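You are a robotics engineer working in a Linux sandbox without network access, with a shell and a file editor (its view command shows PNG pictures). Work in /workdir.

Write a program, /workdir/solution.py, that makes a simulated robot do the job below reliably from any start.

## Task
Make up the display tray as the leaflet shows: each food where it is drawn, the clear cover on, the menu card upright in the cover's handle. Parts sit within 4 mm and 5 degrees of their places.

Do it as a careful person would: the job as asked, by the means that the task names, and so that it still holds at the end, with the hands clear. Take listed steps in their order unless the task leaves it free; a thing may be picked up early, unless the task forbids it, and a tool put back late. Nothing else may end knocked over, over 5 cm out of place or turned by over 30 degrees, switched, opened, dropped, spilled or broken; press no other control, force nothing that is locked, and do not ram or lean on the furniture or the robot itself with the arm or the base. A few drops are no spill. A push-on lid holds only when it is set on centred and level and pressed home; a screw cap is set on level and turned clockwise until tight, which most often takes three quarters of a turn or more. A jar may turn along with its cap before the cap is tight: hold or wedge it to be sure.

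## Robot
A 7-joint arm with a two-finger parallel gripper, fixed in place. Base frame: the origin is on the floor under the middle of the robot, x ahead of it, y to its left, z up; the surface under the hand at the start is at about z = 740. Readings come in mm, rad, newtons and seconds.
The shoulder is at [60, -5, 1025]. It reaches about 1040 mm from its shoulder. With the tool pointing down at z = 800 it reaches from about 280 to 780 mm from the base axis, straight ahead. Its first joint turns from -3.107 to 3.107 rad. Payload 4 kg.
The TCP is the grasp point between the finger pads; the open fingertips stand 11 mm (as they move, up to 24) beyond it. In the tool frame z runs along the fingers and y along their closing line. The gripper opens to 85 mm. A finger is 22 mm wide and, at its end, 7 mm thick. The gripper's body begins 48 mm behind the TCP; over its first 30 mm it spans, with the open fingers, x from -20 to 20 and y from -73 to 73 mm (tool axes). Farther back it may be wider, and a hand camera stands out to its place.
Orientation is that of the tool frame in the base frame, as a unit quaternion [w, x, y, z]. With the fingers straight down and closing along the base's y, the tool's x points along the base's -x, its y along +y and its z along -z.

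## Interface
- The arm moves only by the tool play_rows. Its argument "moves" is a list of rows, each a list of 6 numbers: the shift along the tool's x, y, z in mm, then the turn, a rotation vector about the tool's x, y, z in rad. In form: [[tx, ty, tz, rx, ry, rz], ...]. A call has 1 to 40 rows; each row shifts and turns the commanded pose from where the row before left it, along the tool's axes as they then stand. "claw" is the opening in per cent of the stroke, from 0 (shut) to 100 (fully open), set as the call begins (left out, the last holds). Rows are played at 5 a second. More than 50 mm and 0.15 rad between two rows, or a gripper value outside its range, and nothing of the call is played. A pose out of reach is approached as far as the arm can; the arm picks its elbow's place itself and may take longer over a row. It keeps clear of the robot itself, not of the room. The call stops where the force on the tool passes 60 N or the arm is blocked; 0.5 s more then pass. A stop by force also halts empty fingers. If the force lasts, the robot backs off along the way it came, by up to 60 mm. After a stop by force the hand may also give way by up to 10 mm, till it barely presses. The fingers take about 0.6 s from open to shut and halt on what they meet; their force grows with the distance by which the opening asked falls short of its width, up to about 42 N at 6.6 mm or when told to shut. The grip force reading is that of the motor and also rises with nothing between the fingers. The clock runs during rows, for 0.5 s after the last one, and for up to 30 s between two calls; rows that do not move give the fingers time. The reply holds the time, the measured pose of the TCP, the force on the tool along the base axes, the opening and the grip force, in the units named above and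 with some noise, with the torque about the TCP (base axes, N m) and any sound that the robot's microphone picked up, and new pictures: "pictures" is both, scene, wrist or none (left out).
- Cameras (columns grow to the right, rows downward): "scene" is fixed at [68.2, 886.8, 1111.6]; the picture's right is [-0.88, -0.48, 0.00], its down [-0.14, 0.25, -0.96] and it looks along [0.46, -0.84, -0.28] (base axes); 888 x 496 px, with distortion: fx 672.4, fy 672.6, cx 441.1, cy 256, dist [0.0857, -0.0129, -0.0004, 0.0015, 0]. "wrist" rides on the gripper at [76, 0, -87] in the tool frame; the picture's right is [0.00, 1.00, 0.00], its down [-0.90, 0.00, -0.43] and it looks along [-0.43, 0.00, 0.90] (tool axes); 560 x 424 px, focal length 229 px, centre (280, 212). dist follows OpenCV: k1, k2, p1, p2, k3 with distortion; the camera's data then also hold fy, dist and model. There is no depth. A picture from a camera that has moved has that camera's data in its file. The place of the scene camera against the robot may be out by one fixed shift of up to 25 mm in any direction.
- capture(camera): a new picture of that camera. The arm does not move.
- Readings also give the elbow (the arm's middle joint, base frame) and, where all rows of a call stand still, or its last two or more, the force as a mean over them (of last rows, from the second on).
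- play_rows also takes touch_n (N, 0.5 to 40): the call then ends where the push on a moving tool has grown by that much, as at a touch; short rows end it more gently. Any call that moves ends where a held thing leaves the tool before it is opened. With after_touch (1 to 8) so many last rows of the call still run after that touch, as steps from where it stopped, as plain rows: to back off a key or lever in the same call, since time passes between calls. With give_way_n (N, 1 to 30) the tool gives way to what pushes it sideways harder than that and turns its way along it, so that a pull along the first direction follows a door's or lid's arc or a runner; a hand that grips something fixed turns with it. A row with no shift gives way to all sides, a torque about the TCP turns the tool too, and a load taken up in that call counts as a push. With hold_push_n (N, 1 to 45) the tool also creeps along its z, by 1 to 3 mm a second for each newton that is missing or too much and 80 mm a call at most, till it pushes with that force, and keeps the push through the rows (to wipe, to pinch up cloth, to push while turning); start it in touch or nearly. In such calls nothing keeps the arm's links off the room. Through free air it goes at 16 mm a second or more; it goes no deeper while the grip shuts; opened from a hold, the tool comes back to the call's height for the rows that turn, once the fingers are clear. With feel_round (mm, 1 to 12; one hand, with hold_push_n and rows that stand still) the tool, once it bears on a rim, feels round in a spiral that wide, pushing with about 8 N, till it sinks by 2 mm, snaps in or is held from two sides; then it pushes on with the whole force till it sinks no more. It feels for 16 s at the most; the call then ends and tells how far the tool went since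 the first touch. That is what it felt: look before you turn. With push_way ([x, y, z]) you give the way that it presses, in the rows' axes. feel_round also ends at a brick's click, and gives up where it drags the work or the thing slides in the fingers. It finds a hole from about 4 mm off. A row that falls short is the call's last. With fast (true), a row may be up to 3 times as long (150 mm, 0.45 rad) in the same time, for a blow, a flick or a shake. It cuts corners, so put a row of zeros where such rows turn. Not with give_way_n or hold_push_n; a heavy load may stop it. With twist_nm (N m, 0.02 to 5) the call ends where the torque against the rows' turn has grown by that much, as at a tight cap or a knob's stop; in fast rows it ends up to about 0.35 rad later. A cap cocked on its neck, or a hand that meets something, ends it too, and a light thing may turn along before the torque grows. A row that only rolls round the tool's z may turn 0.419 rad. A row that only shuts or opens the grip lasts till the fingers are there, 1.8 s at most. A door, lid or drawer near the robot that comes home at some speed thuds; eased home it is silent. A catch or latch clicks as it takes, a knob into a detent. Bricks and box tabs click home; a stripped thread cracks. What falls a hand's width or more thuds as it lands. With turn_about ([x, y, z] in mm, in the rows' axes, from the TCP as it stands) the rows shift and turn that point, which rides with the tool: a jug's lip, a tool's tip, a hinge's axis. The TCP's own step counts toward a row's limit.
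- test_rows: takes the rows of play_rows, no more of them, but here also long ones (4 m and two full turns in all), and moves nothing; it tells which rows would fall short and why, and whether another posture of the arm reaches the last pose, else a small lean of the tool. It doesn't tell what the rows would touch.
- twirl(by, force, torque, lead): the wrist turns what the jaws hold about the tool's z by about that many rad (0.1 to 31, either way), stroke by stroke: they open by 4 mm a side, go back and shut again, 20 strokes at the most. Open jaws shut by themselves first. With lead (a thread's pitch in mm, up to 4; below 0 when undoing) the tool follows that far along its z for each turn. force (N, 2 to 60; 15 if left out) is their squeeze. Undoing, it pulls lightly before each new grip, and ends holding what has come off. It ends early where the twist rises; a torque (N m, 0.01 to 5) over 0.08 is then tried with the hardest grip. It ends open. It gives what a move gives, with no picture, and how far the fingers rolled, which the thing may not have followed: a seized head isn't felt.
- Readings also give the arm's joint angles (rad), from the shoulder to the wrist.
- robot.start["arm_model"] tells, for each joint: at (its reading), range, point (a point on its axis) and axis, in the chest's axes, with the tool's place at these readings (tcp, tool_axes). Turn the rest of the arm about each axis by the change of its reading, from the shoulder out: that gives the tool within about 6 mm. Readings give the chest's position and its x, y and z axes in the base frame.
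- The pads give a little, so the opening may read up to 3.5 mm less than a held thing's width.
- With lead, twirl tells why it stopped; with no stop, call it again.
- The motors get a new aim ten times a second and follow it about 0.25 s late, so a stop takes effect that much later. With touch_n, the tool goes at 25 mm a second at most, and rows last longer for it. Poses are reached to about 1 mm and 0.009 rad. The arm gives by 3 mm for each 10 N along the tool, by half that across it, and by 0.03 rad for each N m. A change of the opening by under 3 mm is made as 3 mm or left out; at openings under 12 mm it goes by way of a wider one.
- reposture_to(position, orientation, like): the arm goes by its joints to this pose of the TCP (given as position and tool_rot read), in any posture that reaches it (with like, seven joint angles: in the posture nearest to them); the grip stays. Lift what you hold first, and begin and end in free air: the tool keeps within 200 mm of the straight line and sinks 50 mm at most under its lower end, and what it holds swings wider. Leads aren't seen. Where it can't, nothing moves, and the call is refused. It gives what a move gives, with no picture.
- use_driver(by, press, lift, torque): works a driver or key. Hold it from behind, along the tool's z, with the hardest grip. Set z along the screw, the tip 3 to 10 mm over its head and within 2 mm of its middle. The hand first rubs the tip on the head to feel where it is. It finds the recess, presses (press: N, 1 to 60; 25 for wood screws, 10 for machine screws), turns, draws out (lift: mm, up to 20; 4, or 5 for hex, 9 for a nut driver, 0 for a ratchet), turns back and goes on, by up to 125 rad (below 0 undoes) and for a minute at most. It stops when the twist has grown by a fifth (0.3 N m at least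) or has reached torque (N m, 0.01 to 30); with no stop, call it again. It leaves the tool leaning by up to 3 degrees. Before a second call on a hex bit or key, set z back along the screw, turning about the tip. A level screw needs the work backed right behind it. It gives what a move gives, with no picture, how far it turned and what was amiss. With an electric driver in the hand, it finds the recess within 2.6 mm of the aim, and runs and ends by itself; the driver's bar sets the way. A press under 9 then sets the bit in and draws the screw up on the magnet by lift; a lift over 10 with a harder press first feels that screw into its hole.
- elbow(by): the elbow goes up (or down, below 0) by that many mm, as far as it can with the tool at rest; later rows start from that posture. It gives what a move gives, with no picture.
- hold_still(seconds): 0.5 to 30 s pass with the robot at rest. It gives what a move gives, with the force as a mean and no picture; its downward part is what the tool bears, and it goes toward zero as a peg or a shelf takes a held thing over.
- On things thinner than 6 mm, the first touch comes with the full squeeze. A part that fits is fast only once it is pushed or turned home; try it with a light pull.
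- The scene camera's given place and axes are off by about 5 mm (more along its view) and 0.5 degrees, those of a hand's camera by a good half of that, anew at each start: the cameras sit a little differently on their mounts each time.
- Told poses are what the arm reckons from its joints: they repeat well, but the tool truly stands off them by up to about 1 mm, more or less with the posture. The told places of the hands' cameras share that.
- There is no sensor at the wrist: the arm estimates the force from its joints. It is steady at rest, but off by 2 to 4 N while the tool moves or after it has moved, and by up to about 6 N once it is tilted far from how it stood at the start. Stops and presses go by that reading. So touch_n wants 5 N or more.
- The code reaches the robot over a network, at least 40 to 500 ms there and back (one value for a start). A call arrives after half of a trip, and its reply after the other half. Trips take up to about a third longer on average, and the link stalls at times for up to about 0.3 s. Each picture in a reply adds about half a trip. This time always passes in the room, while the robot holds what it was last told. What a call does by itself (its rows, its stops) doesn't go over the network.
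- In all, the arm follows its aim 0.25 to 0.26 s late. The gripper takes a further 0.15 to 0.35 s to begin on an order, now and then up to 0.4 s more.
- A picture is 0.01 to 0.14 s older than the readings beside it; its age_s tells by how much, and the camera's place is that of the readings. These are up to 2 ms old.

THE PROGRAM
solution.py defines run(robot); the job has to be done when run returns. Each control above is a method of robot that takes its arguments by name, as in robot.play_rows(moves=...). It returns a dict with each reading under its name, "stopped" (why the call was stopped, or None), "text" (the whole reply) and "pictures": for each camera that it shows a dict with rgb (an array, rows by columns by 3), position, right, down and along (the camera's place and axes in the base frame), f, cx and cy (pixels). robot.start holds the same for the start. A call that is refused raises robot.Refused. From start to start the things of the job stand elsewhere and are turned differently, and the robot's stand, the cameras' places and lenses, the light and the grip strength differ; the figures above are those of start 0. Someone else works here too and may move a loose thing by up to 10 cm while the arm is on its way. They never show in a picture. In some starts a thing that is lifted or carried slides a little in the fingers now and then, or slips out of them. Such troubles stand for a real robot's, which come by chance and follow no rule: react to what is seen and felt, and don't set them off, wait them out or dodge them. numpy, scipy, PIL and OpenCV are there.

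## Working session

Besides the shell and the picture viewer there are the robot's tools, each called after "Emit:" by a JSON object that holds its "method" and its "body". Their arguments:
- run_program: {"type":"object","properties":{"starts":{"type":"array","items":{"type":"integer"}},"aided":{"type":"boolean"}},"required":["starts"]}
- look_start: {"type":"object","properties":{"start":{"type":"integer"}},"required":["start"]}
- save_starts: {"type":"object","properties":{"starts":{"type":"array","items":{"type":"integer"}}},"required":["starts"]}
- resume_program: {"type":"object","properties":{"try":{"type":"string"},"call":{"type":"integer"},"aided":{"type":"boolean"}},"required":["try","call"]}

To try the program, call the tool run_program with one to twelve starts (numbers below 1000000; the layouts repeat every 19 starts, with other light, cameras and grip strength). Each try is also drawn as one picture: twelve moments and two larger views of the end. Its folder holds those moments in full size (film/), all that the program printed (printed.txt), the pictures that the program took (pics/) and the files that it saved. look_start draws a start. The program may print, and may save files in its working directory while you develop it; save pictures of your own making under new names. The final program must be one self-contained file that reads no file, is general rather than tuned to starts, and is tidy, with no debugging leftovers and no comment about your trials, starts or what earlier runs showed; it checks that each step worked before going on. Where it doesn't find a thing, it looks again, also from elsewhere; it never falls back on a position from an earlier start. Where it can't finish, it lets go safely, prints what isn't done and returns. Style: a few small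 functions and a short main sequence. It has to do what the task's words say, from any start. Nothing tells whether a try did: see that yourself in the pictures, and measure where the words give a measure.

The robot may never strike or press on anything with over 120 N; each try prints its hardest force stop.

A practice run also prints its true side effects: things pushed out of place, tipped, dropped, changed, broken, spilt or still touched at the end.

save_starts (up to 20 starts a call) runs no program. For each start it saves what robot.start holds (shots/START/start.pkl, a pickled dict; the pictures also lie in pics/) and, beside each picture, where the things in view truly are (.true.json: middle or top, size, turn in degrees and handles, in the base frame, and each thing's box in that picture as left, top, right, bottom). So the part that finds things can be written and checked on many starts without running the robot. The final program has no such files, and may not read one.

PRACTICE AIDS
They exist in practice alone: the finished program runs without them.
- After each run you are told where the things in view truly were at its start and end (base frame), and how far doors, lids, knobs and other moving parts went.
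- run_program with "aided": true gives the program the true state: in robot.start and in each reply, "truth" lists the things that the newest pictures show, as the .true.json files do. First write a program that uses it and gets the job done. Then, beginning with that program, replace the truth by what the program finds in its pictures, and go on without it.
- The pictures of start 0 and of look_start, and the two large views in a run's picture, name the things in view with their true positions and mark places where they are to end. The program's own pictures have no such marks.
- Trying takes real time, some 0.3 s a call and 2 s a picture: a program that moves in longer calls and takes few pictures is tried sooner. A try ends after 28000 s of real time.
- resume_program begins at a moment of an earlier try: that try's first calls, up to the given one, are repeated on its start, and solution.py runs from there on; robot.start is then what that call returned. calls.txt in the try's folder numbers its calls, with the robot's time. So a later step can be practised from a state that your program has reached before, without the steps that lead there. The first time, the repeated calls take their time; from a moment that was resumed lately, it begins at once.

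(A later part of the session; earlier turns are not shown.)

```bash
cd /workdir && wc -l prog.py spy.py && cat prog.py
```

```text
  770 prog.py
   60 spy.py
  830 total
"""Makes up the display tray as its leaflet shows: the foods, then the cover, then the menu card.

Lengths are in mm, angles in degrees. A pose is x, y, z, yaw, roll, pitch. A thing's origin is the
middle of its underside; a hand pose without roll and pitch has the fingers straight down.
"""
from collections import namedtuple
from itertools import product

import cv2
import numpy as np
from scipy.spatial.transform import Rotation

TABLE = 740
SHOULDER = np.array([60, 0, 1025])
WRIST = 309.5                        # from the wrist's centre to the TCP
REACH = 724                          # from the shoulder to the wrist's centre
CAMERA = np.array([76, 0, -87])      # in the tool frame
HOME = np.array([450., 0, 1080, 0, 0, 20])
STROKE = 85
TRIES = 8


class Unfinished(Exception):
    """A step cannot be done."""


# ---------------------------------------------------------------- geometry

def wrap(angle, period=360):
    return (angle + period / 2) % period - period / 2


def pose_of(x=0, y=0, z=0, yaw=0, roll=0, pitch=0):
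    return np.array([x, y, z, yaw, roll, pitch], float)


def turn(yaw, roll=0, pitch=0):
    return Rotation.from_euler('ZXY', [yaw, roll, pitch], degrees=True).as_matrix()


def placed(points, pose):
    return points @ turn(*pose[3:]).T + pose[:3]


def within(base, local):
    """A pose given in the frame of a level base, in the robot's frame."""
    return np.r_[placed(local[:3], base), base[3] + local[3], local[4:]]


def relative(base, pose):
    """The inverse of within."""
    return np.r_[(pose[:3] - base[:3]) @ turn(*base[3:]), pose[3] - base[3], pose[4:]]


def apart(a, b):
    return np.linalg.norm(a[:2] - b[:2])


def azimuth(point):
    return np.degrees(np.arctan2(point[1] - SHOULDER[1], point[0] - SHOULDER[0]))


def evenly(corners, step):
    """A closed polygon as evenly spaced points."""
    loop = np.vstack([corners, corners[:1]])
    way = np.r_[0, np.cumsum(np.linalg.norm(np.diff(loop, axis=0), axis=1))]
    at = np.linspace(0, way[-1], int(way[-1] / step), endpoint=False)
    return np.c_[np.interp(at, way, loop[:, 0]), np.interp(at, way, loop[:, 1])]


def oblong(a, b, radius, x=0, y=0, step=2):
    """The outline of a rounded rectangle with the half sides a and b."""
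    t = np.linspace(0, np.pi / 2, 7)
    arc = np.c_[a - radius + radius * np.cos(t), b - radius + radius * np.sin(t)]
    return evenly(np.vstack([arc, arc[::-1] * [-1, 1], -arc, arc[::-1] * [1, -1]]), step) + [x, y]


def star(radii, x=0):
    """An outline from its radii, counter-clockwise from the x axis."""
    t = np.arange(len(radii)) * 2 * np.pi / len(radii)
    return evenly(np.c_[np.cos(t), np.sin(t)] * np.array(radii)[:, None], 1.5) + [x, 0]


def solid(outline, *levels):
    """Copies of an outline, stacked at the given (height, scale) levels."""
    middle = outline.mean(0)
    return np.array([np.c_[middle + (outline - middle) * scale, np.full(len(outline), z)] for z, scale in levels])


# ---------------------------------------------------------------- the things and the leaflet

# shape: solids, each with the kind of edge that it shows; floor: where it stands at first; period: its
# symmetry about z; tint: log(red / green), log(blue / green) in a band that wide inside its outline
Look = namedtuple('Look', 'shape floor period tint band slack', defaults=[99, (5, 5, 0, 10, 0, 0)])
# width between the pads, opening that holds it unharmed, play on letting go, yaw of the hand,
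# x and z of the point between the pads, height of the fingertips
Hold = namedtuple('Hold', 'width squeeze play yaw x z tips')

FRITTER_RADII = [
    24.9, 26.8, 27.1, 27.3, 26.8, 26.9, 26.3, 25.5, 25.2, 25.3, 24.3, 26.2, 26.4, 27.8, 28.4, 27.9, 27.8, 28.9, 28.5, 27.9,
    27.8, 26.6, 27.2, 25.6, 26.5, 26.8, 25.9, 25.6, 25.8, 25.4, 24.6, 25.1, 25.6, 24.5, 25.4, 25.9, 27.7, 27.2, 27.1, 25.5]
CHICKEN_RADII = [
    30.7, 30.9, 29.7, 29.8, 27.0, 25.7, 24.3, 22.8, 22.9, 22.5, 22.3, 23.1, 24.0, 26.4, 28.7, 28.8, 29.0, 28.0, 27.0, 28.4,
    28.5, 28.2, 30.1, 29.0, 30.5, 29.1, 27.9, 25.9, 24.0, 22.9, 20.4, 19.5, 20.0, 20.4, 20.4, 21.5, 22.9, 24.1, 25.7, 30.4]
STEEL = (.01, -.03)
LOOKS = {
    'tray': Look([(solid(oblong(147.8, 107.8, 18, step=3), (45, 1)), 'steel')], TABLE, 180, STEEL),
    'card': Look([(solid(oblong(49.8, 21.8, 1), (-7, 1), (-4, 1)), 'steel')], TABLE + 8, 180, STEEL, 8),  # by its stand
    'cover': Look([(solid(oblong(153.6, 113.6, 25, step=5), (1.5, 1), (12, 1)), 'blue'),
                   (solid(oblong(44, 11, .5), (42, 1), (72, 1)), 'blue')],
                  TABLE, 180, (-.4, .42), 8, (8, 8, 8, 5, 2, 2)),
    'fritter': Look([(solid(star(FRITTER_RADII), (0, .66), (4.2, .94), (11, 1), (17.5, .9), (22, .5)), 'warm')],
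                    TABLE + 4, 360, (.41, -.58)),
    'rice': Look([(solid(oblong(39.2, 27.4, 19), (0, .76), (6, .87), (19, 1), (32, .87), (38, .76)), 'any')],
                 TABLE + 4, 180, (.02, -.08)),
    'chicken': Look([(solid(star(CHICKEN_RADII, -6), (0, .72), (6.2, .82), (15.5, 1), (24, .89), (30, .5)), 'warm'),
                     (solid(oblong(5.5, 6.5, 4, 30.6, 1.3), (11, .7), (16, 1), (21, .7)), 'any')],
                    TABLE + 4, 360, (.35, -.33)),
    'tempeh': Look([(solid(oblong(29.4, 13.1, 7.7), (0, .8), (3.3, .89), (9.5, 1), (15.7, .89), (19, .8)), 'warm')],
                   TABLE + 4, 180, (.3, -.57)),
    'melon': Look([(solid(oblong(20.5, 26.6, 1), (.5, 1), (25.5, 1)), 'any'),
                   (solid(oblong(20.3, 23, 1, y=-3.5), (.5, 1), (25.5, 1)), 'warm')], TABLE + 4, 360, (.9, .05)),
    'corn': Look([(solid(star([21.7, 23.2] * 14), (3.7, 1), (31, 1), (34, .95)), 'warm')], TABLE + 4, 360 / 14, (.15, -.75)),
}
WELLS = [(solid(oblong(*well, step=5), (45, 1)), 'dark') for well in (
    (82.8, 50.4, 20, -53.8, 46.2), (50.4, 50.4, 50.4, 86.2, 46),
    (44.2, 42.1, 20, -92.4, -54.5), (41.4, 42.1, 20, 0, -54.5), (44.2, 42.1, 20, 92.4, -54.5))]
CARD_HEADINGS = [(placed(solid(oblong(34.3, 7.5, .5, y=52.5), (1.5, 1)), pose_of(yaw=yaw, roll=90)), 'warm')
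                 for yaw in (0, 180)]
HOLDS = {
    'fritter': Hold(50, 38, 2.5, -5, 0, 11, 5),
    'rice': Hold(54, 49, 2.5, 0, 0, 19, 10),
    'chicken': Hold(46, 42.3, 2.5, -2, -7, 15, 8),
    'tempeh': Hold(26, 22.3, 2.5, 0, 0, 12, 9),
    'melon': Hold(41, 36.3, 2.5, 90, 0, 15, 9),
    'corn': Hold(46, 41, 2.5, 0, 0, 27, 22),
    'cover': Hold(22, 0, 16, 0, 0, 60, 48),
    'card': Hold(3, 0, 20, 0, 0, 47, 35),
}
PUSHER = Hold(0, 0, 0, 0, 0, 4, 4)

# The foods in the leaflet's order, with their places in the tray. The tray's x runs along it, its y
# toward the long and the round well.
FOODS = {
    'fritter': pose_of(-13.2, 43.3, 3, 90),
    'rice': pose_of(-88, 43, 3, 90),
    'chicken': pose_of(84, 44.3, 3, 150),
    'inner tempeh': pose_of(-89, -34, 3),
    'outer tempeh': pose_of(-89, -66, 3),
    'melon': pose_of(89, -51, 3, 180),
    'corn': pose_of(0, -51, 3, 180 / 14),
}
# No finger fits between the two tempeh, nor between them and the wall: the inner one is set down
# short of its place and pushed there, the outer one is let go just over its place.
LANDINGS = {'inner tempeh': pose_of(y=-8.5), 'outer tempeh': pose_of(z=10)}
COVER_ON_TRAY = pose_of(z=37)
CARD_IN_COVER = pose_of(z=58)


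def kind(name):
    return name.split()[-1]


# ---------------------------------------------------------------- seeing

class View:
    """A picture of the hand camera. The mount's error and the white balance are common to all views."""
    mount = np.zeros(6)
    balance = np.ones(3)

    def __init__(self, picture, gap):
        self.rgb = cv2.GaussianBlur(picture['rgb'].astype(np.float32), (0, 0), .6)
        u, _, vt = np.linalg.svd(np.array([picture[k] for k in ('right', 'down', 'along')]).T)
        self.axes, self.place, self.f = u @ vt, np.array(picture['position']), picture['f']
        self.centre = np.array([picture['cx'], picture['cy']]) - .5
        self.gap = gap

    def project(self, points, mount=None):
        mount = View.mount if mount is None else mount
        seen = ((points - self.place) @ self.axes - mount[:3]) @ turn(*mount[3:])
        return seen[..., :2] / np.maximum(seen[..., 2:], 1) * self.f + self.centre

    def sample(self, pixels):
        rgb = cv2.remap(self.rgb, pixels.astype(np.float32), None, cv2.INTER_CUBIC, borderMode=cv2.BORDER_REPLICATE)
        return np.maximum(rgb, 0) * View.balance

    def shows(self, pixels):
        """Which pixels lie in the picture and clear of the fingers."""
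        side, row = np.abs(pixels[..., 0] - self.centre[0]), pixels[..., 1]
        beside = side - .95 * self.gap
        return (side < 275) & (row > 3) & (row < np.where(beside < 30, 238, 250 + beside / 2))


def hue(rgb):
    shade = np.log(rgb + 8)
    return shade[..., ::2] - shade[..., 1:2]


def white_balance(views):
    """Gains that give the green table top its usual hue."""
    rgb = np.concatenate([view.rgb[:240:4, ::4].reshape(-1, 3) for view in views])
    green = (hue(rgb).sum(1) < -.2) & (rgb[:, 1] > 25)
    if not green.any():
        return np.ones(3)
    red, blue = np.exp([-.16, -.15] - np.median(hue(rgb[green]), 0))
    return np.array([red, 1, blue])


def plan_view(look, view, z, step):
    """The view as seen from above at height z: the grid, its edges' directions and its likeness to the tint."""
    grid = view.place[:2] + step * (np.indices((400, 400))[::-1].transpose(1, 2, 0) - 200)
    pixels = view.project(np.dstack([grid, np.full(grid.shape[:2], z)]))
    rgb, tint = view.sample(pixels), np.array(look.tint)
    depth = np.clip(hue(rgb) @ tint / (tint @ tint), .6, 1.3)[..., None]
    like = np.exp(-((hue(rgb) - depth * tint) ** 2).sum(2) / (.07 + .08 * np.linalg.norm(tint)) ** 2)
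    layers = cv2.GaussianBlur(np.dstack([rgb, 100 * like]), (0, 0), 1)
    slope = np.gradient(layers, axis=1) + 1j * np.gradient(layers, axis=0)
    edge = (slope ** 2).sum(2) / ((np.abs(slope) ** 2).sum(2) + 150)
    field = np.dstack([edge.real, edge.imag, like]) * view.shows(pixels)[..., None]
    return grid, cv2.GaussianBlur(field.astype(np.float32), (0, 0), .7)


def stencil(outline, band):
    """Weights for a plan view's three layers that answer to an outline (in grid steps)."""
    half = int(np.abs(outline).max()) + 8
    mask = cv2.fillPoly(np.zeros((2 * half + 1,) * 2, np.uint8), [np.int32((outline + half) * 16)], 1, shift=4)
    depth = cv2.distanceTransform(mask, cv2.DIST_L2, 5) - cv2.distanceTransform(1 - mask, cv2.DIST_L2, 5)
    soft = cv2.GaussianBlur(mask.astype(np.float32), (0, 0), .8)
    rim = (np.gradient(soft, axis=1) + 1j * np.gradient(soft, axis=0)) ** 2
    rim /= np.abs(rim).sum()
    inner, outer = (depth > 0) & (depth < band + 1), (depth < -1) & (depth > -6)
    return np.float32([rim.real, rim.imag, inner / inner.sum() - .5 * outer / outer.sum()])


def search(look, view, floor):
    """The three rough poses, with their scores, at which a thing's outline and tint match a view best."""
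    rings = look.shape[0][0]
    outline = rings[len(rings) // 2]
    size, z = np.linalg.norm(outline[:, :2], axis=1).max(), floor + outline[0, 2]
    step = max(size / 36, (view.place[2] - z) / view.f)
    grid, field = plan_view(look, view, z, step)
    yaws = np.arange(0, look.period, 150 * step / size)
    scores = [sum(cv2.filter2D(field[..., k], -1, weights, borderType=cv2.BORDER_CONSTANT) for k, weights in
                  enumerate(stencil((outline @ turn(yaw).T)[:, :2] / step, look.band / step))) for yaw in yaws]
    best, found = np.max(scores, 0), []
    for _ in range(3):
        at = np.unravel_index(best.argmax(), best.shape)
        found.append((float(best[at]), pose_of(*grid[at], floor, yaws[np.argmax([s[at] for s in scores])])))
        best[np.linalg.norm(grid - grid[at], axis=2) < .8 * size] = -1
    return found


def edge_offsets(view, pixels, normals, cue, span):
    """How many pixels out along each normal the best edge of that kind lies; NaN where there is none."""
    steps = np.arange(-span - 2.5, span + 2.6, .25)
    line = view.sample(pixels[:, None] + normals[:, None] * steps[:, None])
    drop = line[:, 6:-14] - line[:, 14:-6]
    strength = np.linalg.norm(drop, axis=2)
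    if cue in ('steel', 'dark'):
        strength = drop @ ((2, -4, 2) if cue == 'steel' else (-.6, -.6, -.6))
    elif cue in ('warm', 'blue'):
        warmth = (line[..., 0] - line[..., 2]) / (line.sum(2) + 30)
        strength *= np.clip((warmth[:, :-20] - warmth[:, 20:]) / (.16 if cue == 'warm' else -.12), 0, 1)
    best = strength.argmax(1)
    return np.where((strength.max(1) > 10) & (best > 0) & (best < strength.shape[1] - 1), steps[10:-10][best], np.nan)


def match(shape, pose, view, span):
    """One row for each point of a shape's outline in a view: the point, its pixel, normal and edge offset."""
    rows = [np.zeros((0, 8))]
    for rings, cue in shape:
        pixels = view.project(placed(rings, pose))
        along = (np.roll(pixels, -1, 1) - np.roll(pixels, 1, 1)).mean(0)
        normals = along[:, ::-1] * [-1, 1] / (np.linalg.norm(along, axis=1, keepdims=True) + 1e-9)
        facing = ((pixels - pixels.mean(1, keepdims=True)) * normals).sum() > 0
        outermost = (pixels * normals).sum(2).argmax(0), np.arange(len(normals))
        seen = view.shows(pixels[outermost])
        if facing and seen.any():
            points, pixels, normals = rings[outermost][seen], pixels[outermost][seen], normals[seen]
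            rows.append(np.c_[points, pixels, normals, edge_offsets(view, pixels, normals, cue, span)])
    return np.vstack(rows)


def support(rows, pose, view):
    """The share of an outline that lies on edges, in the direction where that share is least."""
    hit = np.abs(rows[:, 7]) < .6 + .5 * view.f / np.linalg.norm(pose[:3] - view.place)
    normals = rows[:, 5:7]
    have, full = normals[hit].T @ normals[hit], normals.T @ normals + 2 * np.eye(2)
    return np.linalg.eigvals(np.linalg.solve(full, have)).real.min()


def fit(shape, guess, views, slack, spans=(6, 4, 2.5, 2, 2)):
    """Draws a shape onto the edges in some views; returns its pose and its support in the worst view.

    slack tells how far each number of the pose may be out. Six more numbers free the camera's mount too.
    """
    start = np.r_[guess, View.mount]
    free, x = np.flatnonzero(slack), start.copy()
    stiffness = np.array(slack, float)[free] ** -2

    def misses(x):
        return np.concatenate([((view.project(placed(m[:, :3], x[:6]), x[6:]) - m[:, 3:5]) * m[:, 5:7]).sum(1) - m[:, 7]
                               for view, m in zip(views, found)])

    for span in spans:
        matches = [match(shape, x[:6], view, span) for view in views]
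        found = [m[np.isfinite(m[:, 7])] for m in matches]
        miss, step = misses(x), np.zeros(len(free))
        slope = np.array([(misses(x + .05 * np.eye(12)[k]) - miss) / .05 for k in free]).T
        for _ in range(5):
            weighted = slope.T / (1 + ((miss + slope @ step) / (span / 4)) ** 2)
< truncated lines 316-432 >
...e)
        return self.hand[2] - hand[2]

    def grip(self, gap):
        self.play([[0] * 6] * 3, self.hand, gap)

    def look(self, hand=None):
        if hand is not None:
            self.travel(hand)
        return View(self.robot.capture(camera='wrist')['pictures']['wrist'], self.gap)


def grip_pose(hold, yaw, roll, pitch):
    """The hand on a thing, in the thing's frame."""
    fingertips = np.sqrt(57.5 ** 2 - (hold.width / 2 - 5.5) ** 2) - 33
    tips = max(hold.tips, 3 + 11 * abs(np.sin(np.radians(pitch))))
    depth = fingertips - (hold.z - tips) / np.cos(np.radians(pitch))
    return hand_at(pose_of(hold.x, 0, hold.z, hold.yaw + yaw, roll, pitch), (0, 0, depth))


def easiest_grip(hold, period, pose, side, pitch, like=None):
    """The least effort and its grip among those that a thing's symmetry allows, rolled if reach asks for it."""
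    options = []
    for yaw in side + np.arange(0, 359, period):
        outward = np.sign(wrap(azimuth(pose) - pose[3] - hold.yaw - yaw))
        for roll in range(0, 25, 2):
            grip = grip_pose(hold, yaw, outward * roll, pitch)
            hand = within(pose, grip)
            if stretch(raised(hand, 20)) <= REACH:
                break
        turning = 0 if like is None else abs(wrap(hand[3] - like[3])) / 20
        options.append((effort(hand) + turning, grip))
    return best(options)


def plan_grip(hold, period, source, target):
    """How to take a thing and how to let it go again, as hand poses in its frame."""
    plans = []
    for side, pitch in product((0, 180), range(-12, 25, 3)):
        first, take = easiest_grip(hold, period, source, side, pitch)
        second, give = easiest_grip(hold, period, target, side, pitch, within(source, take))
        plans.append((first + second, (take, give)))
    return best(plans)[1]


def best(options):
    """The (cost, option) pair with the least cost."""
    return min(options, key=lambda option: option[0])


# ---------------------------------------------------------------- finding

class Scene:
    """Finds things and keeps their last poses, with the views that showed them."""

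    def __init__(self, arm):
        self.arm, self.poses, self.views, self.overview = arm, {}, {}, []

    def survey(self, radius):
        self.arm.home()
        self.overview = [self.arm.look(within(pose_of(*SHOULDER, yaw), pose_of(radius, 0, 65, pitch=28)))
                         for yaw in range(-70, 71, 35)]
        View.balance = white_balance(self.overview)

    def look_over(self, name, pose, yaw=None, higher=0):
        """A view from straight above a thing, with the hand at that yaw or else at the easiest one."""
        sight = CAMERA + ((-85, 0, 295 + higher) if name in ('tray', 'cover') else (0, 0, 190))
        yaws = azimuth(pose) + np.arange(-135, 136, 45) if yaw is None else [yaw]
        hands = [leaned(pose_of(*pose[:3], yaw), sight) for yaw in yaws]
        return self.arm.look(min(hands, key=effort))

    def is_free(self, name, pose):
        """Whether no other food is known to lie there."""
        return name not in FOODS or all(apart(pose, self.poses[other]) > 15
                                        for other in FOODS if other != name and other in self.poses)

    def sightings(self, name):
        """The two likeliest places of a thing on which at least two views of the survey agree."""
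        look = LOOKS[kind(name)]
        found = [search(look, view, look.floor) for view in self.overview]
        votes = [(sum(max(score * (apart(pose, other) < 25) for score, other in some) for some in found) + own, pose)
                 for own, pose in sum(found, []) if own > .85 and stretch(pose) < 950 and self.is_free(name, pose)]
        places = []
        for vote, pose in sorted(votes, key=lambda vote: -vote[0]):
            if vote > 2.6 and all(apart(pose, other) > 40 for other in places):
                places.append(pose)
        return places[:2]

    def guesses(self, name):
        """Where to look for a thing: at its last place, by the last survey, then by new ones."""
        if name in self.poses:
            yield self.poses[name]
        elif self.overview:
            yield from self.sightings(name)
        for radius in (480, 560):
            self.survey(radius)
            yield from self.sightings(name)

    def recognise(self, name, view, guess):
        """A thing's pose in a close view, or None."""
        look, found = LOOKS[kind(name)], []
        for (score, rough), flip in product(search(look, view, guess[2]), np.arange(0, look.period, 180)):
            pose, share = fit(look.shape, rough + pose_of(yaw=flip), [view], look.slack)
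            if share > .3 and score + share > 1.35 and self.is_free(name, pose):
                found.append((apart(pose, guess) / 200 - score - share, pose))
        return best(found)[1] if found else None

    def spot(self, name, guess, yaw=None):
        """Looks for a thing near a guess till it is seen from straight above; tells whether it is."""
        for _ in range(3):
            view = self.look_over(name, guess, yaw)
            pose = self.recognise(name, view, guess)
            if pose is None:
                break
            if apart(pose, guess) < 20:
                last = self.poses.get(name, pose)
                pose[3] = last[3] + wrap(pose[3] - last[3], LOOKS[kind(name)].period)
                self.poses[name], self.views[name] = pose, view
                return True
            guess = pose
        return False

    def find(self, name):
        if not any(self.spot(name, guess) for guess in self.guesses(name)):
            raise Unfinished(f'the {name} is not to be seen')
        return self.poses[name]

    def confirm(self, name, views, least):
        """Refines a thing's pose in these views, if they show it where it was."""
        look = LOOKS[kind(name)]
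        pose, share = fit(look.shape, self.poses[name], views, look.slack)
        still = share > least and apart(pose, self.poses[name]) < 4
        if still:
            self.poses[name] = pose
        return still

    def in_tray(self, name):
        return name in FOODS and np.all(np.abs(relative(self.poses['tray'], self.poses[name])[:2]) < (150, 110))

    def find_on_tray(self, name):
        """A thing's pose in the tray's frame, both from one view where it shows them."""
        pose = self.find(name)
        if self.in_tray(name) and not self.confirm('tray', [self.views[name]], .5):
            self.find('tray')
        return relative(self.poses['tray'], pose)

    def calibrate(self):
        """Finds the tray and, from four views of it, how the camera really sits on the hand."""
        shape = LOOKS['tray'].shape
        for guess in self.guesses('tray'):
            views = [self.look_over('tray', guess, azimuth(guess) + yaw, higher)
                     for yaw, higher in ((-135, 0), (-45, -45), (45, 20), (135, -25))]
            View.mount = np.zeros(6)
            pose, share = fit(shape, guess, views, (20, 20, 0, 5, 0, 0, 4, 4, 4, .4, .4, .4), (14, 10, 6, 4, 2.5, 2, 2))
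            if share > .3:
                ways = [pose, pose + pose_of(yaw=180)]
                self.poses['tray'] = max(ways, key=lambda way: sum(
                    np.sum(np.abs(match(WELLS, way, view, 4)[:, 7]) < 2) for view in views))
                return
            View.mount = np.zeros(6)
        raise Unfinished('the tray is not to be seen')

    def find_card_on_cover(self):
        """The card's pose in the cover's frame, from its heading as seen from either side, or None."""
        cover = self.find('cover')
        yaw = azimuth(cover) + wrap(cover[3] - azimuth(cover), 180)
        views = [self.arm.look(leaned(pose_of(*cover[:3], yaw), CAMERA + (-10, side, 235))) for side in (-90, 90)]
        self.confirm('cover', views, .3)
        starts = [within(self.poses['cover'], CARD_IN_COVER + pose_of(y=y, z=z)) for y, z in product((-4, 0, 4), (0, 6, 12))]
        card, share = max((fit(CARD_HEADINGS, start, views, (5, 5, 5, 3, 0, 0)) for start in starts), key=lambda f: f[1])
        return relative(self.poses['cover'], card) if share > .4 else None


# ---------------------------------------------------------------- the steps

def misfit(name, seen, place):
    """How far a thing is off its place, as a share of the 4 mm and 5 degrees allowed."""
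    off = seen - place
    return max(np.linalg.norm(off[:3]) / 4, abs(wrap(off[3], LOOKS[kind(name)].period)) / 5)


def pick_up(arm, scene, name, take):
    """Closes the hand on a thing, unless it has moved or something is in the way."""
    hold, cramped = HOLDS[kind(name)], scene.in_tray(name)
    opening = hold.width + hold.play + (3.5 if cramped else 11.5)
    arm.travel(raised(within(scene.poses[name], take), 60), opening)
    if not cramped and not scene.confirm(name, [scene.views[name], arm.look()], .25):
        return False
    hand = within(scene.poses[name], take)
    arm.travel(raised(hand, 45))
    if arm.lower(hand, 5, 10) < 4:
        if opening > hold.width + 7:
            arm.grip(hold.width + 3.5)
        arm.grip(hold.squeeze)
        if arm.holding and arm.gap < hold.width + 3:
            return True
        arm.grip(opening)
    arm.travel(raised(arm.hand, 60))
    return False


def set_down(arm, hold, hand, insist=False):
    """Lowers the held thing and lets it go, unless something stops it well above its place."""
    press = 4 if hold.squeeze == 0 else -.5
    if arm.hand[2] > hand[2] + 17 and arm.lower(raised(hand, 17), 5, 8) > 2 and not insist:
        arm.travel(raised(arm.hand, 55))
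        return False
    arm.lower(raised(hand, -press), 2, 7)
    arm.grip(hold.width + hold.play)
    arm.go(raised(arm.hand, 30), 10)
    arm.travel(raised(arm.hand, 30))
    return True


def carry(arm, scene, hold, base, hand):
    """Takes the held thing low over to the base, checks that this is still there, and sets it down.

    hand is the pose for letting go, in the base's frame.
    """
    arm.go(raised(arm.hand, 25), 8)
    arm.travel(raised(arm.hand, 50))
    if arm.holding:
        arm.travel(raised(within(scene.poses[base], hand), 70))
    if arm.holding and (scene.confirm(base, [arm.look()], .35) or scene.spot(base, scene.poses[base], arm.hand[3])):
        arm.travel(raised(within(scene.poses[base], hand), 55))
        return arm.holding and set_down(arm, hold, within(scene.poses[base], hand))
    return False


def nudge(arm, hold, hand):
    """Shifts the held thing by a little, just clear of the floor."""
    arm.go(raised(arm.hand, 4), 2)
    arm.go(raised(hand, 4), 3)
    return set_down(arm, hold, hand)


def move(arm, scene, name, base, place):
    """Moves a thing to a place on the base and tells whether it was let go there. If not, it is put back."""
    hold, source, target = HOLDS[kind(name)], scene.poses[name], within(scene.poses[base], place)
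    take, give = plan_grip(hold, LOOKS[kind(name)].period, source, target)
    if not pick_up(arm, scene, name, take):
        return False
    origin = arm.hand
    try:
        if name in FOODS and misfit(name, source, target) < 4:
            done = nudge(arm, hold, within(target, give))
        else:
            done = carry(arm, scene, hold, base, within(place, give))
    finally:
        if arm.holding:
            arm.travel(raised(origin, 75))
            set_down(arm, hold, origin, insist=True)
    if done:
        scene.poses[name] = within(scene.poses[base], FOODS.get(name, place))
    else:
        scene.find(base)
    return done


def push_home(arm, scene, name):
    """Pushes a tempeh along the tray's y to its place, with the backs of the shut fingers."""
    place = within(scene.poses['tray'], FOODS[name])
    behind, against = (within(place, pose_of(y=y)) for y in (-36, -24.6))
    grip, _ = plan_grip(PUSHER, 180, behind, against)
    start = within(behind, grip)
    arm.travel(raised(start, 70), 0)
    if arm.lower(start, 5, 10) < 4:
        arm.go(within(against, grip), 3, touch_n=10)
        arm.go(within(within(place, pose_of(y=-31)), grip), 5)
    arm.travel(raised(arm.hand, 70))


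def place_food(arm, scene, name, leeway):
    """Brings a food to its place and corrects it till it is well within what is allowed."""
    place, landing = FOODS[name], FOODS[name] + LANDINGS.get(name, 0)
    for attempt in range(TRIES):
        seen = scene.find_on_tray(name)
        limit = min(leeway + .06 * attempt, .95)
        if misfit(name, seen, place) < limit:
            return
        off = seen - place
        if landing[1] < place[1] and abs(off[0]) < 3.6 * limit and -14 < off[1] < 0 and abs(wrap(off[3], 180)) < 10:
            push_home(arm, scene, name)
        else:
            move(arm, scene, name, 'tray', landing)
    raise Unfinished(f'the {name} does not come to its place')


def place_cover(arm, scene):
    """Sets the cover on the tray, again and again till it sits centred and all the way down."""
    for attempt in range(TRIES):
        seen = scene.find_on_tray('cover')
        if misfit('cover', seen, COVER_ON_TRAY) < .7 + .04 * attempt and np.abs(seen[4:]).max() < 1.3:
            return
        move(arm, scene, 'cover', 'tray', COVER_ON_TRAY)
    raise Unfinished('the cover does not sit on the tray')


def place_card(arm, scene):
    """Takes the card by its faces from its stand to the slot in the cover's handle."""
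    for _ in range(TRIES):
        scene.find('card')
        if move(arm, scene, 'card', 'cover', CARD_IN_COVER):
            return
    raise Unfinished('the card does not come out of its stand')


def straighten_card(arm, scene):
    """Pinches the card upright in its slot till it stays so."""
    hold = HOLDS['card']
    for attempt in range(TRIES):
        seen = scene.find_card_on_cover()
        if seen is None:
            raise Unfinished('the card is not in the handle')
        off = seen - CARD_IN_COVER
        if abs(off[1]) < 2.8 + .15 * attempt and misfit('card', seen, CARD_IN_COVER) < .9:
            return
        place = within(scene.poses['cover'], CARD_IN_COVER + pose_of(y=.15 * off[1]))
        hand = within(place, plan_grip(hold, 180, place, place)[0])
        arm.travel(raised(hand, 45), hold.width + hold.play)
        if arm.lower(hand, 5, 10) < 4:
            arm.grip(hold.squeeze)
            arm.grip(hold.width + hold.play)
        arm.travel(raised(arm.hand, 60))
    raise Unfinished('the card does not stand upright')


def run(robot):
    arm = Arm(robot)
    scene = Scene(arm)
    try:
        scene.calibrate()
        for name in FOODS:
            place_food(arm, scene, name, .5)
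        for name in FOODS:
            place_food(arm, scene, name, .75)
        place_cover(arm, scene)
        place_card(arm, scene)
        straighten_card(arm, scene)
        print('The tray is made up.')
    except (Unfinished, robot.Refused) as trouble:
        print(f'Not done: {trouble}.')
    arm.go(leaned(arm.hand + pose_of(z=max(0, 1000 - arm.hand[2]))))
```

```bash
cd /workdir && cat spy.py lg.py dd2.py mont.py; ls; ls runs | tail -20
```

```text
# development wrapper: runs prog.py, logs every call, prints beliefs beside the truth (when aided)
import sys; sys.path.insert(0,'/workdir')
import pickle, numpy as np, prog
from prog import *
N={'display tray':'tray','rice block':'rice','vegetable fritter':'fritter','fried chicken piece':'chicken','tempeh finger':'tempeh','corn round':'corn','watermelon block':'melon','clear tray cover':'cover','menu card':'card','card stand':'stand','portion pan':'pan','leaflet':'leaflet'}
LOG=[]; NOTES=[]; TR=[]
def f(x,d=0): return '('+' '.join(('%.*f'%(d,t)).replace('-0.0','0').replace('-0 ','0 ') for t in x)+')'
def say(*a,show=True):
    t='%d '%len(LOG)+' '.join(map(str,a)); NOTES.append(t)
    if show: print(t)
def truth(n,near):
    T=[p for m,p in TR if m==kind(n)]
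    return min(T,key=lambda p:apart(p,near)) if T else None
class Spy:
    def __init__(s,r): s.r=r; s.start=r.start; s.Refused=r.Refused
    def __getattr__(s,k):
        def call(**kw):
            assert len(LOG)<520,'too many calls'
            r=getattr(s.r,k)(**kw); fr=sys._getframe(1); st=[]
            while fr and fr.f_code.co_name!='run': st.append(fr.f_code.co_name+(':'+fr.f_locals['name'] if isinstance(fr.f_locals.get('name'),str) else '')); fr=fr.f_back
            e=dict(call=k,stack=st[::-1],kw={a:b for a,b in kw.items() if a!='moves'},**{a:r.get(a) for a in('clock','position','tool_rot','finger_gap','grip_force','wrist_force','stopped','joint angles')})
            if r.get('pictures'):
                e['pic']=r['pictures']['wrist']
                if r.get('truth'): TR[:]=e['truth']=[(N[t['name']],np.array([*t['centre'][:2],t['foot_top_z'][0],t['yaw']-(90 if t['name'] in('display tray','clear tray cover') else 0),t['tilt'],0.])) for t in r['truth']]
            LOG.append(e); odd=[a for a in r if 'reach' in a or 'sound' in a]
            if (r['stopped'] or odd) and not('as was asked' in (r['stopped'] or '') and st[-1] in('place_cover','place_card') and 'set_down' in st): say('!',st[-1],[x for x in st[2:5] if x!='h'],(r['stopped'] or '')[15:60],[(a[:12],str(r[a])[:40]) for a in odd],f(r['position']),r['finger_gap'])
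            return r
        return call
def wrapfn(o,k,after):
    g=getattr(o,k)
    def h(*a,**kw):
        r=g(*a,**kw); after(r,*a,**kw); return r
    setattr(o,k,h)
def on_tray(r,sc,n):
    place=FOODS.get(n,COVER_ON_TRAY); per=LOOKS[kind(n)].period
    if apart(r,place)>25: return
    e=r-place; e[3]=wrap(e[3],per); t,T=truth(n,sc.poses[n]),truth('tray',sc.poses['tray']); x=''
    if t is not None and T is not None:
        T=T*[1,1,1,1,0,0]; d=relative(T,t)-place; d[3]=wrap(d[3],per); x='true '+f(d[[0,1,3,4]],1)
    say(n,f(e[[0,1,3]] if n in FOODS else e,1),x,show=misfit(n,r,place)>.56 and not(n=='inner tempeh' and e[1]<-6) or n=='cover' and VERBOSE)
def on_card(r,sc):
    t,T=truth('card',sc.poses['cover']),truth('cover',sc.poses['cover'])
    say('card',None if r is None else f((r-CARD_IN_COVER)[:3],1),'true',None if t is None or T is None else f((relative(T*[1,1,1,1,0,0],t)-CARD_IN_COVER)[[0,1,2,4]],1))
def on_find(ok,sc,n,*a):
    if not ok: return
    r=sc.poses[n]; t=truth(n,r)
    if t is not None:
        e=relative(t*[1,1,1,1,0,0],r); e[3]=wrap(e[3],LOOKS[kind(n)].period if n!='tray' else 360); say('find',n,f(e,1),show=n!='card' and max(np.hypot(*e[:2]),abs(e[3]))>3)
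VERBOSE=False
wrapfn(Scene,'find_on_tray',on_tray); wrapfn(Scene,'find_card_on_cover',on_card); wrapfn(Scene,'spot',on_find)
wrapfn(Scene,'survey',lambda r,sc,rad:say('survey',rad,show=len(LOG)>20))
wrapfn(Scene,'recognise',lambda r,sc,n,v,g:r is None and say('no',n,'at',f(g[:2])))
wrapfn(Scene,'confirm',lambda r,sc,n,v,l:r or say('unconfirmed',n,show=n!='tray'))
wrapfn(Scene,'calibrate',lambda r,sc:(say('mount',f(View.mount,1),show=False),on_find(1,sc,'tray')))
wrapfn(prog,'move',lambda r,a,sc,n,*x:r or say('move failed',n,a.gap))
wrapfn(prog,'plan_grip',lambda r,*a:say('plan',f(r[0][3:]),f(r[1][3:]),show=False))
wrapfn(Arm,'home',lambda r,a:'travel' in LOG[-1]['stack'] and say('home'))
def run(robot,main=prog.run):
    try: main(Spy(robot))
    finally: pickle.dump((LOG,NOTES,View.mount,View.balance),open('log.pkl','wb')); open('notes.txt','w').write('\n'.join(NOTES))
from dd2 import *
import glob
def load(run):
    L,N,View.mount,View.balance=pickle.load(open(sorted(glob.glob(f'/workdir/runs/{run}*/log.pkl'))[-1],'rb'))
    for a,b in zip(L,L[1:]):
        for k in ('position','tool_rot','finger_gap','grip_force','wrist_force','clock','joint angles'):
            if b[k] is None: b[k]=a[k]
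    return L
def W(e): return View(e['pic'],e['finger_gap'])
def tru(e,n,near=None):
    T=[p*[1,1,1,1,0,0] for m,p in e.get('truth',[]) if m==n]
    if not T: return None
    return T[0] if near is None else min(T,key=lambda p:apart(p,near))
def calls(L,a,b):
    for i,e in enumerate(L[a-1:b],a): print(i,'%.0f'%e['clock'],e['call'][:4],'>'.join(x.split(':')[0] for x in e['stack'] if x!='h')[-48:],np.round(e['position']),e['finger_gap'],e['grip_force'],np.round(e['wrist_force']),(e['stopped'] or '')[15:50])
import pickle,numpy as np,cv2,os
from prog import *
from mont import mont
np.set_printoptions(suppress=True,precision=2,linewidth=170)
def V(d): return View(d,d['gap'])
def tagged(D,*t): return [d for d in D if d['tag'] in t]
def tr(d,n,near=None):
    T=[np.r_[p[:4],0,0]+pose_of(yaw=90*(n=='stand')) for m,p in d['truth'] if m==n]
    if not T: return None
    return T[0] if near is None else min(T,key=lambda p:np.linalg.norm(p[:3]-near[:3]))
def data(s):
    D=pickle.load(open(f'/workdir/ds/{s}.pkl','rb')); View.balance=white_balance([V(d) for d in tagged(D,'survey')])
    m=np.load(f'/workdir/ds/cal{s}.npy'); View.mount=np.r_[m[:3],m[5],m[3],m[4]]
    return D
def draw(v,shape,pose,box=None,z=2):
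    im=np.ascontiguousarray((v.rgb*View.balance)[...,::-1].clip(0,255).astype(np.uint8)); o=np.zeros(2)
    if box:
        c=v.project(placed(np.concatenate([r.reshape(-1,3) for r,_ in shape]).mean(0),pose)); o=np.round(c-np.array(box)/2); im=cv2.warpAffine(im,np.float32([[1,0,-o[0]],[0,1,-o[1]]]),box)
    im=cv2.resize(im,None,fx=z,fy=z,interpolation=cv2.INTER_CUBIC)
    for m in match(shape,pose,v,2): cv2.circle(im,tuple(np.round((m[3:5]-o+.5)*z-.5).astype(int)),0,(255,255,0) if abs(m[7])<1 else (255,0,255),2 if z>=2 else 1)
    return im
import sys,cv2,numpy as np,os
def mont(ims,cols,out,scale=1,labels=None):
    ims=[cv2.resize(i,None,fx=scale,fy=scale,interpolation=cv2.INTER_CUBIC if scale>1 else cv2.INTER_AREA) for i in ims]
    h=max(i.shape[0] for i in ims);w=max(i.shape[1] for i in ims)
    rows=-(-len(ims)//cols); B=np.zeros((rows*h,cols*w,3),np.uint8)
    for k,i in enumerate(ims):
        y,x=k//cols*h,k%cols*w; B[y:y+i.shape[0],x:x+i.shape[1]]=i if i.ndim==3 else i[...,None]
        if labels: cv2.putText(B,str(labels[k]),(x+4,y+16),0,.5,(0,255,255),1)
    cv2.imwrite(out,B)
if __name__=='__main__':
    f=sys.argv[3:]; mont([cv2.imread(x) for x in f],int(sys.argv[1]),'v/a.png',float(sys.argv[2]),[os.path.basename(x) for x in f])
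Q.pkl
__pycache__
a.out
aided.py
b.out
ba.py
cal0.npy
chicken.pkl
dd.py
dd2.py
dev.py
ds
eng.py
ev.py
ev2.py
exp.py
fit2.py
fitshape.py
fritter.pkl
leafmatch.py
leafout.npz
learn.py
learn2.py
lg.py
lm2.py
mk.py
mont.py
off.py
pics
plan.py
prog.py
runs
shapes.pkl
shots
shp.py
solution.py
spy.py
sr.py
srch.py
start0
t.py
t0.py
t2.out
t2.py
t3.py
t4.py
tri.py
v
vis.py
wid.py
017_start3
017_start4
017_start5
017_start7
017_start8
017_start9
018_start4
019_start10
019_start12
019_start13
019_start16
019_start18
019_start4
020_start11
020_start15
020_start16
020_start17
022_start19
022_start21
022_start33
```

```bash
cd /workdir && sed -n 312,436p prog.py
```

```text
            step = -np.linalg.solve(weighted @ slope + np.diag(stiffness), weighted @ miss + stiffness * (x - start)[free])
        x[free] += step
        View.mount = x[6:].copy()
    return x[:6], min(support(m, x, view) for view, m in zip(views, matches))


# ---------------------------------------------------------------- moving

def tool_axes(hand):
    return turn(hand[3], 180 + hand[4], hand[5])


def wrist(hand):
    return hand[:3] - WRIST * tool_axes(hand)[:, 2]


def stretch(hand):
    return np.linalg.norm(wrist(hand) - SHOULDER)


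def twist(hand):
    return wrap(hand[3] - azimuth(wrist(hand)))


def effort(hand):
    """How awkward a hand pose is for the arm."""
    out, twisted = stretch(raised(hand, 20)), abs(twist(hand))
    return ((hand[4] / 3) ** 2 + (hand[5] / 12) ** 2 + 3 * max(0, out - REACH) + max(0, 290 - out) / 10
            + twisted / 30 + max(0, twisted - 135) / 2)


def raised(hand, height):
    """The hand moved up in the plane of its pads."""
    return np.r_[hand[:3] + turn(*hand[3:5]) @ [0, 0, height], hand[3:]]


def hand_at(pose, tool_point):
    """The hand with a pose's angles that has this point of the tool frame at the pose's place."""
    return np.r_[pose[:3] - tool_axes(pose) @ tool_point, pose[3:]]


def leaned(pose, tool_point=(0, 0, 0)):
    """As hand_at, with the fingers leaning away from the robot as far as its reach asks."""
    away = np.radians(azimuth(pose) - pose[3])
    for lean in range(45):
        hand = hand_at(pose + lean * pose_of(roll=np.sin(away), pitch=np.cos(away)), tool_point)
        if stretch(hand) <= REACH + 3:
            break
    return hand


def waypoints(start, end, step):
    """Hand poses along a straight line, turning the way that does not wind the wrist up."""
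    start, end = (np.r_[hand[:3], azimuth(wrist(hand)) + twist(hand), hand[4:]] for hand in (start, end))
    count = max(np.linalg.norm((end - start)[:3]) / step, np.linalg.norm((end - start)[3:]) / 6.5)
    return np.linspace(start, end, int(count) + 2)


def row(a, b):
    axes = tool_axes(a)
    return np.r_[(b - a)[:3] @ axes, Rotation.from_matrix(axes.T @ tool_axes(b)).as_rotvec()].tolist()


class Arm:
    """The robot's controls in terms of hand poses. hand is the pose that the next rows start from."""

    def __init__(self, robot):
        self.robot, self.asked = robot, STROKE
        self.note(robot.start)

    def note(self, reply, aim=None):
        """Takes in a reply and tells whether the hand is at its aim."""
        w, x, y, z = reply['tool_rot']
        angles = (Rotation.from_quat([x, y, z, w]) * Rotation.from_quat([1, 0, 0, 0])).as_euler('ZXY', degrees=True)
        hand = np.r_[reply['position'], angles * [1, 1, -1]]
        self.gap, self.stopped = reply['finger_gap'], reply.get('stopped') or ''
        self.holding = self.gap > self.asked + 1 and reply['grip_force'] > 1.5
        there = (aim is not None and not self.stopped and np.linalg.norm((hand - aim)[:3]) < 5
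                 and np.abs(wrap(hand - aim)[3:]).max() < 3)
        self.hand = aim if there else hand
        return there

    def home(self):
        """Rises and takes up a posture with the elbow high and the wrist unwound."""
        self.go(leaned(self.hand + pose_of(z=max(0, 980 - self.hand[2]))))
        x, y, z, w = Rotation.from_matrix(tool_axes(HOME)).as_quat().tolist()
        self.note(self.robot.reposture_to(position=HOME[:3].tolist(), orientation=[w, x, y, z],
                                          like=[0, .3, 0, 1.4, 0, 1.3, 0]), HOME)

    def play(self, rows, aim, gap=None, **options):
        if gap is not None:
            self.asked, options['claw'] = gap, 100 * gap / STROKE
        return self.note(self.robot.play_rows(moves=rows, **options), aim)

    def go(self, hand, step=45, **options):
        """Moves in a straight line, step mm a row, and tells whether the hand got there."""
        for _ in range(4):
            way = waypoints(self.hand, hand, step)
            part = way[:41]
            there = self.play(list(map(row, part, part[1:])), part[-1], **options)
            if there and len(part) == len(way):
                return True
            if not there and 'left the tool' not in self.stopped:
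                break
        return False

    def travel(self, hand, gap=None):
        """Goes to a pose in free air, by way of home if the straight way fails."""
        if not self.go(leaned(hand), gap=gap):
            self.home()
            above = hand + pose_of(z=max(0, 950 - hand[2]))
            if not (self.go(leaned(above), gap=gap) and self.go(leaned(hand), 5, touch_n=15)):
                raise Unfinished('the arm does not get to where it is needed')

    def lower(self, hand, step, force):
        """Goes down till it is there or touches something; returns the height that is left."""
        self.go(hand, step, touch_n=force)
        return self.hand[2] - hand[2]

    def grip(self, gap):
        self.play([[0] * 6] * 3, self.hand, gap)

    def look(self, hand=None):
        if hand is not None:
            self.travel(hand)
```

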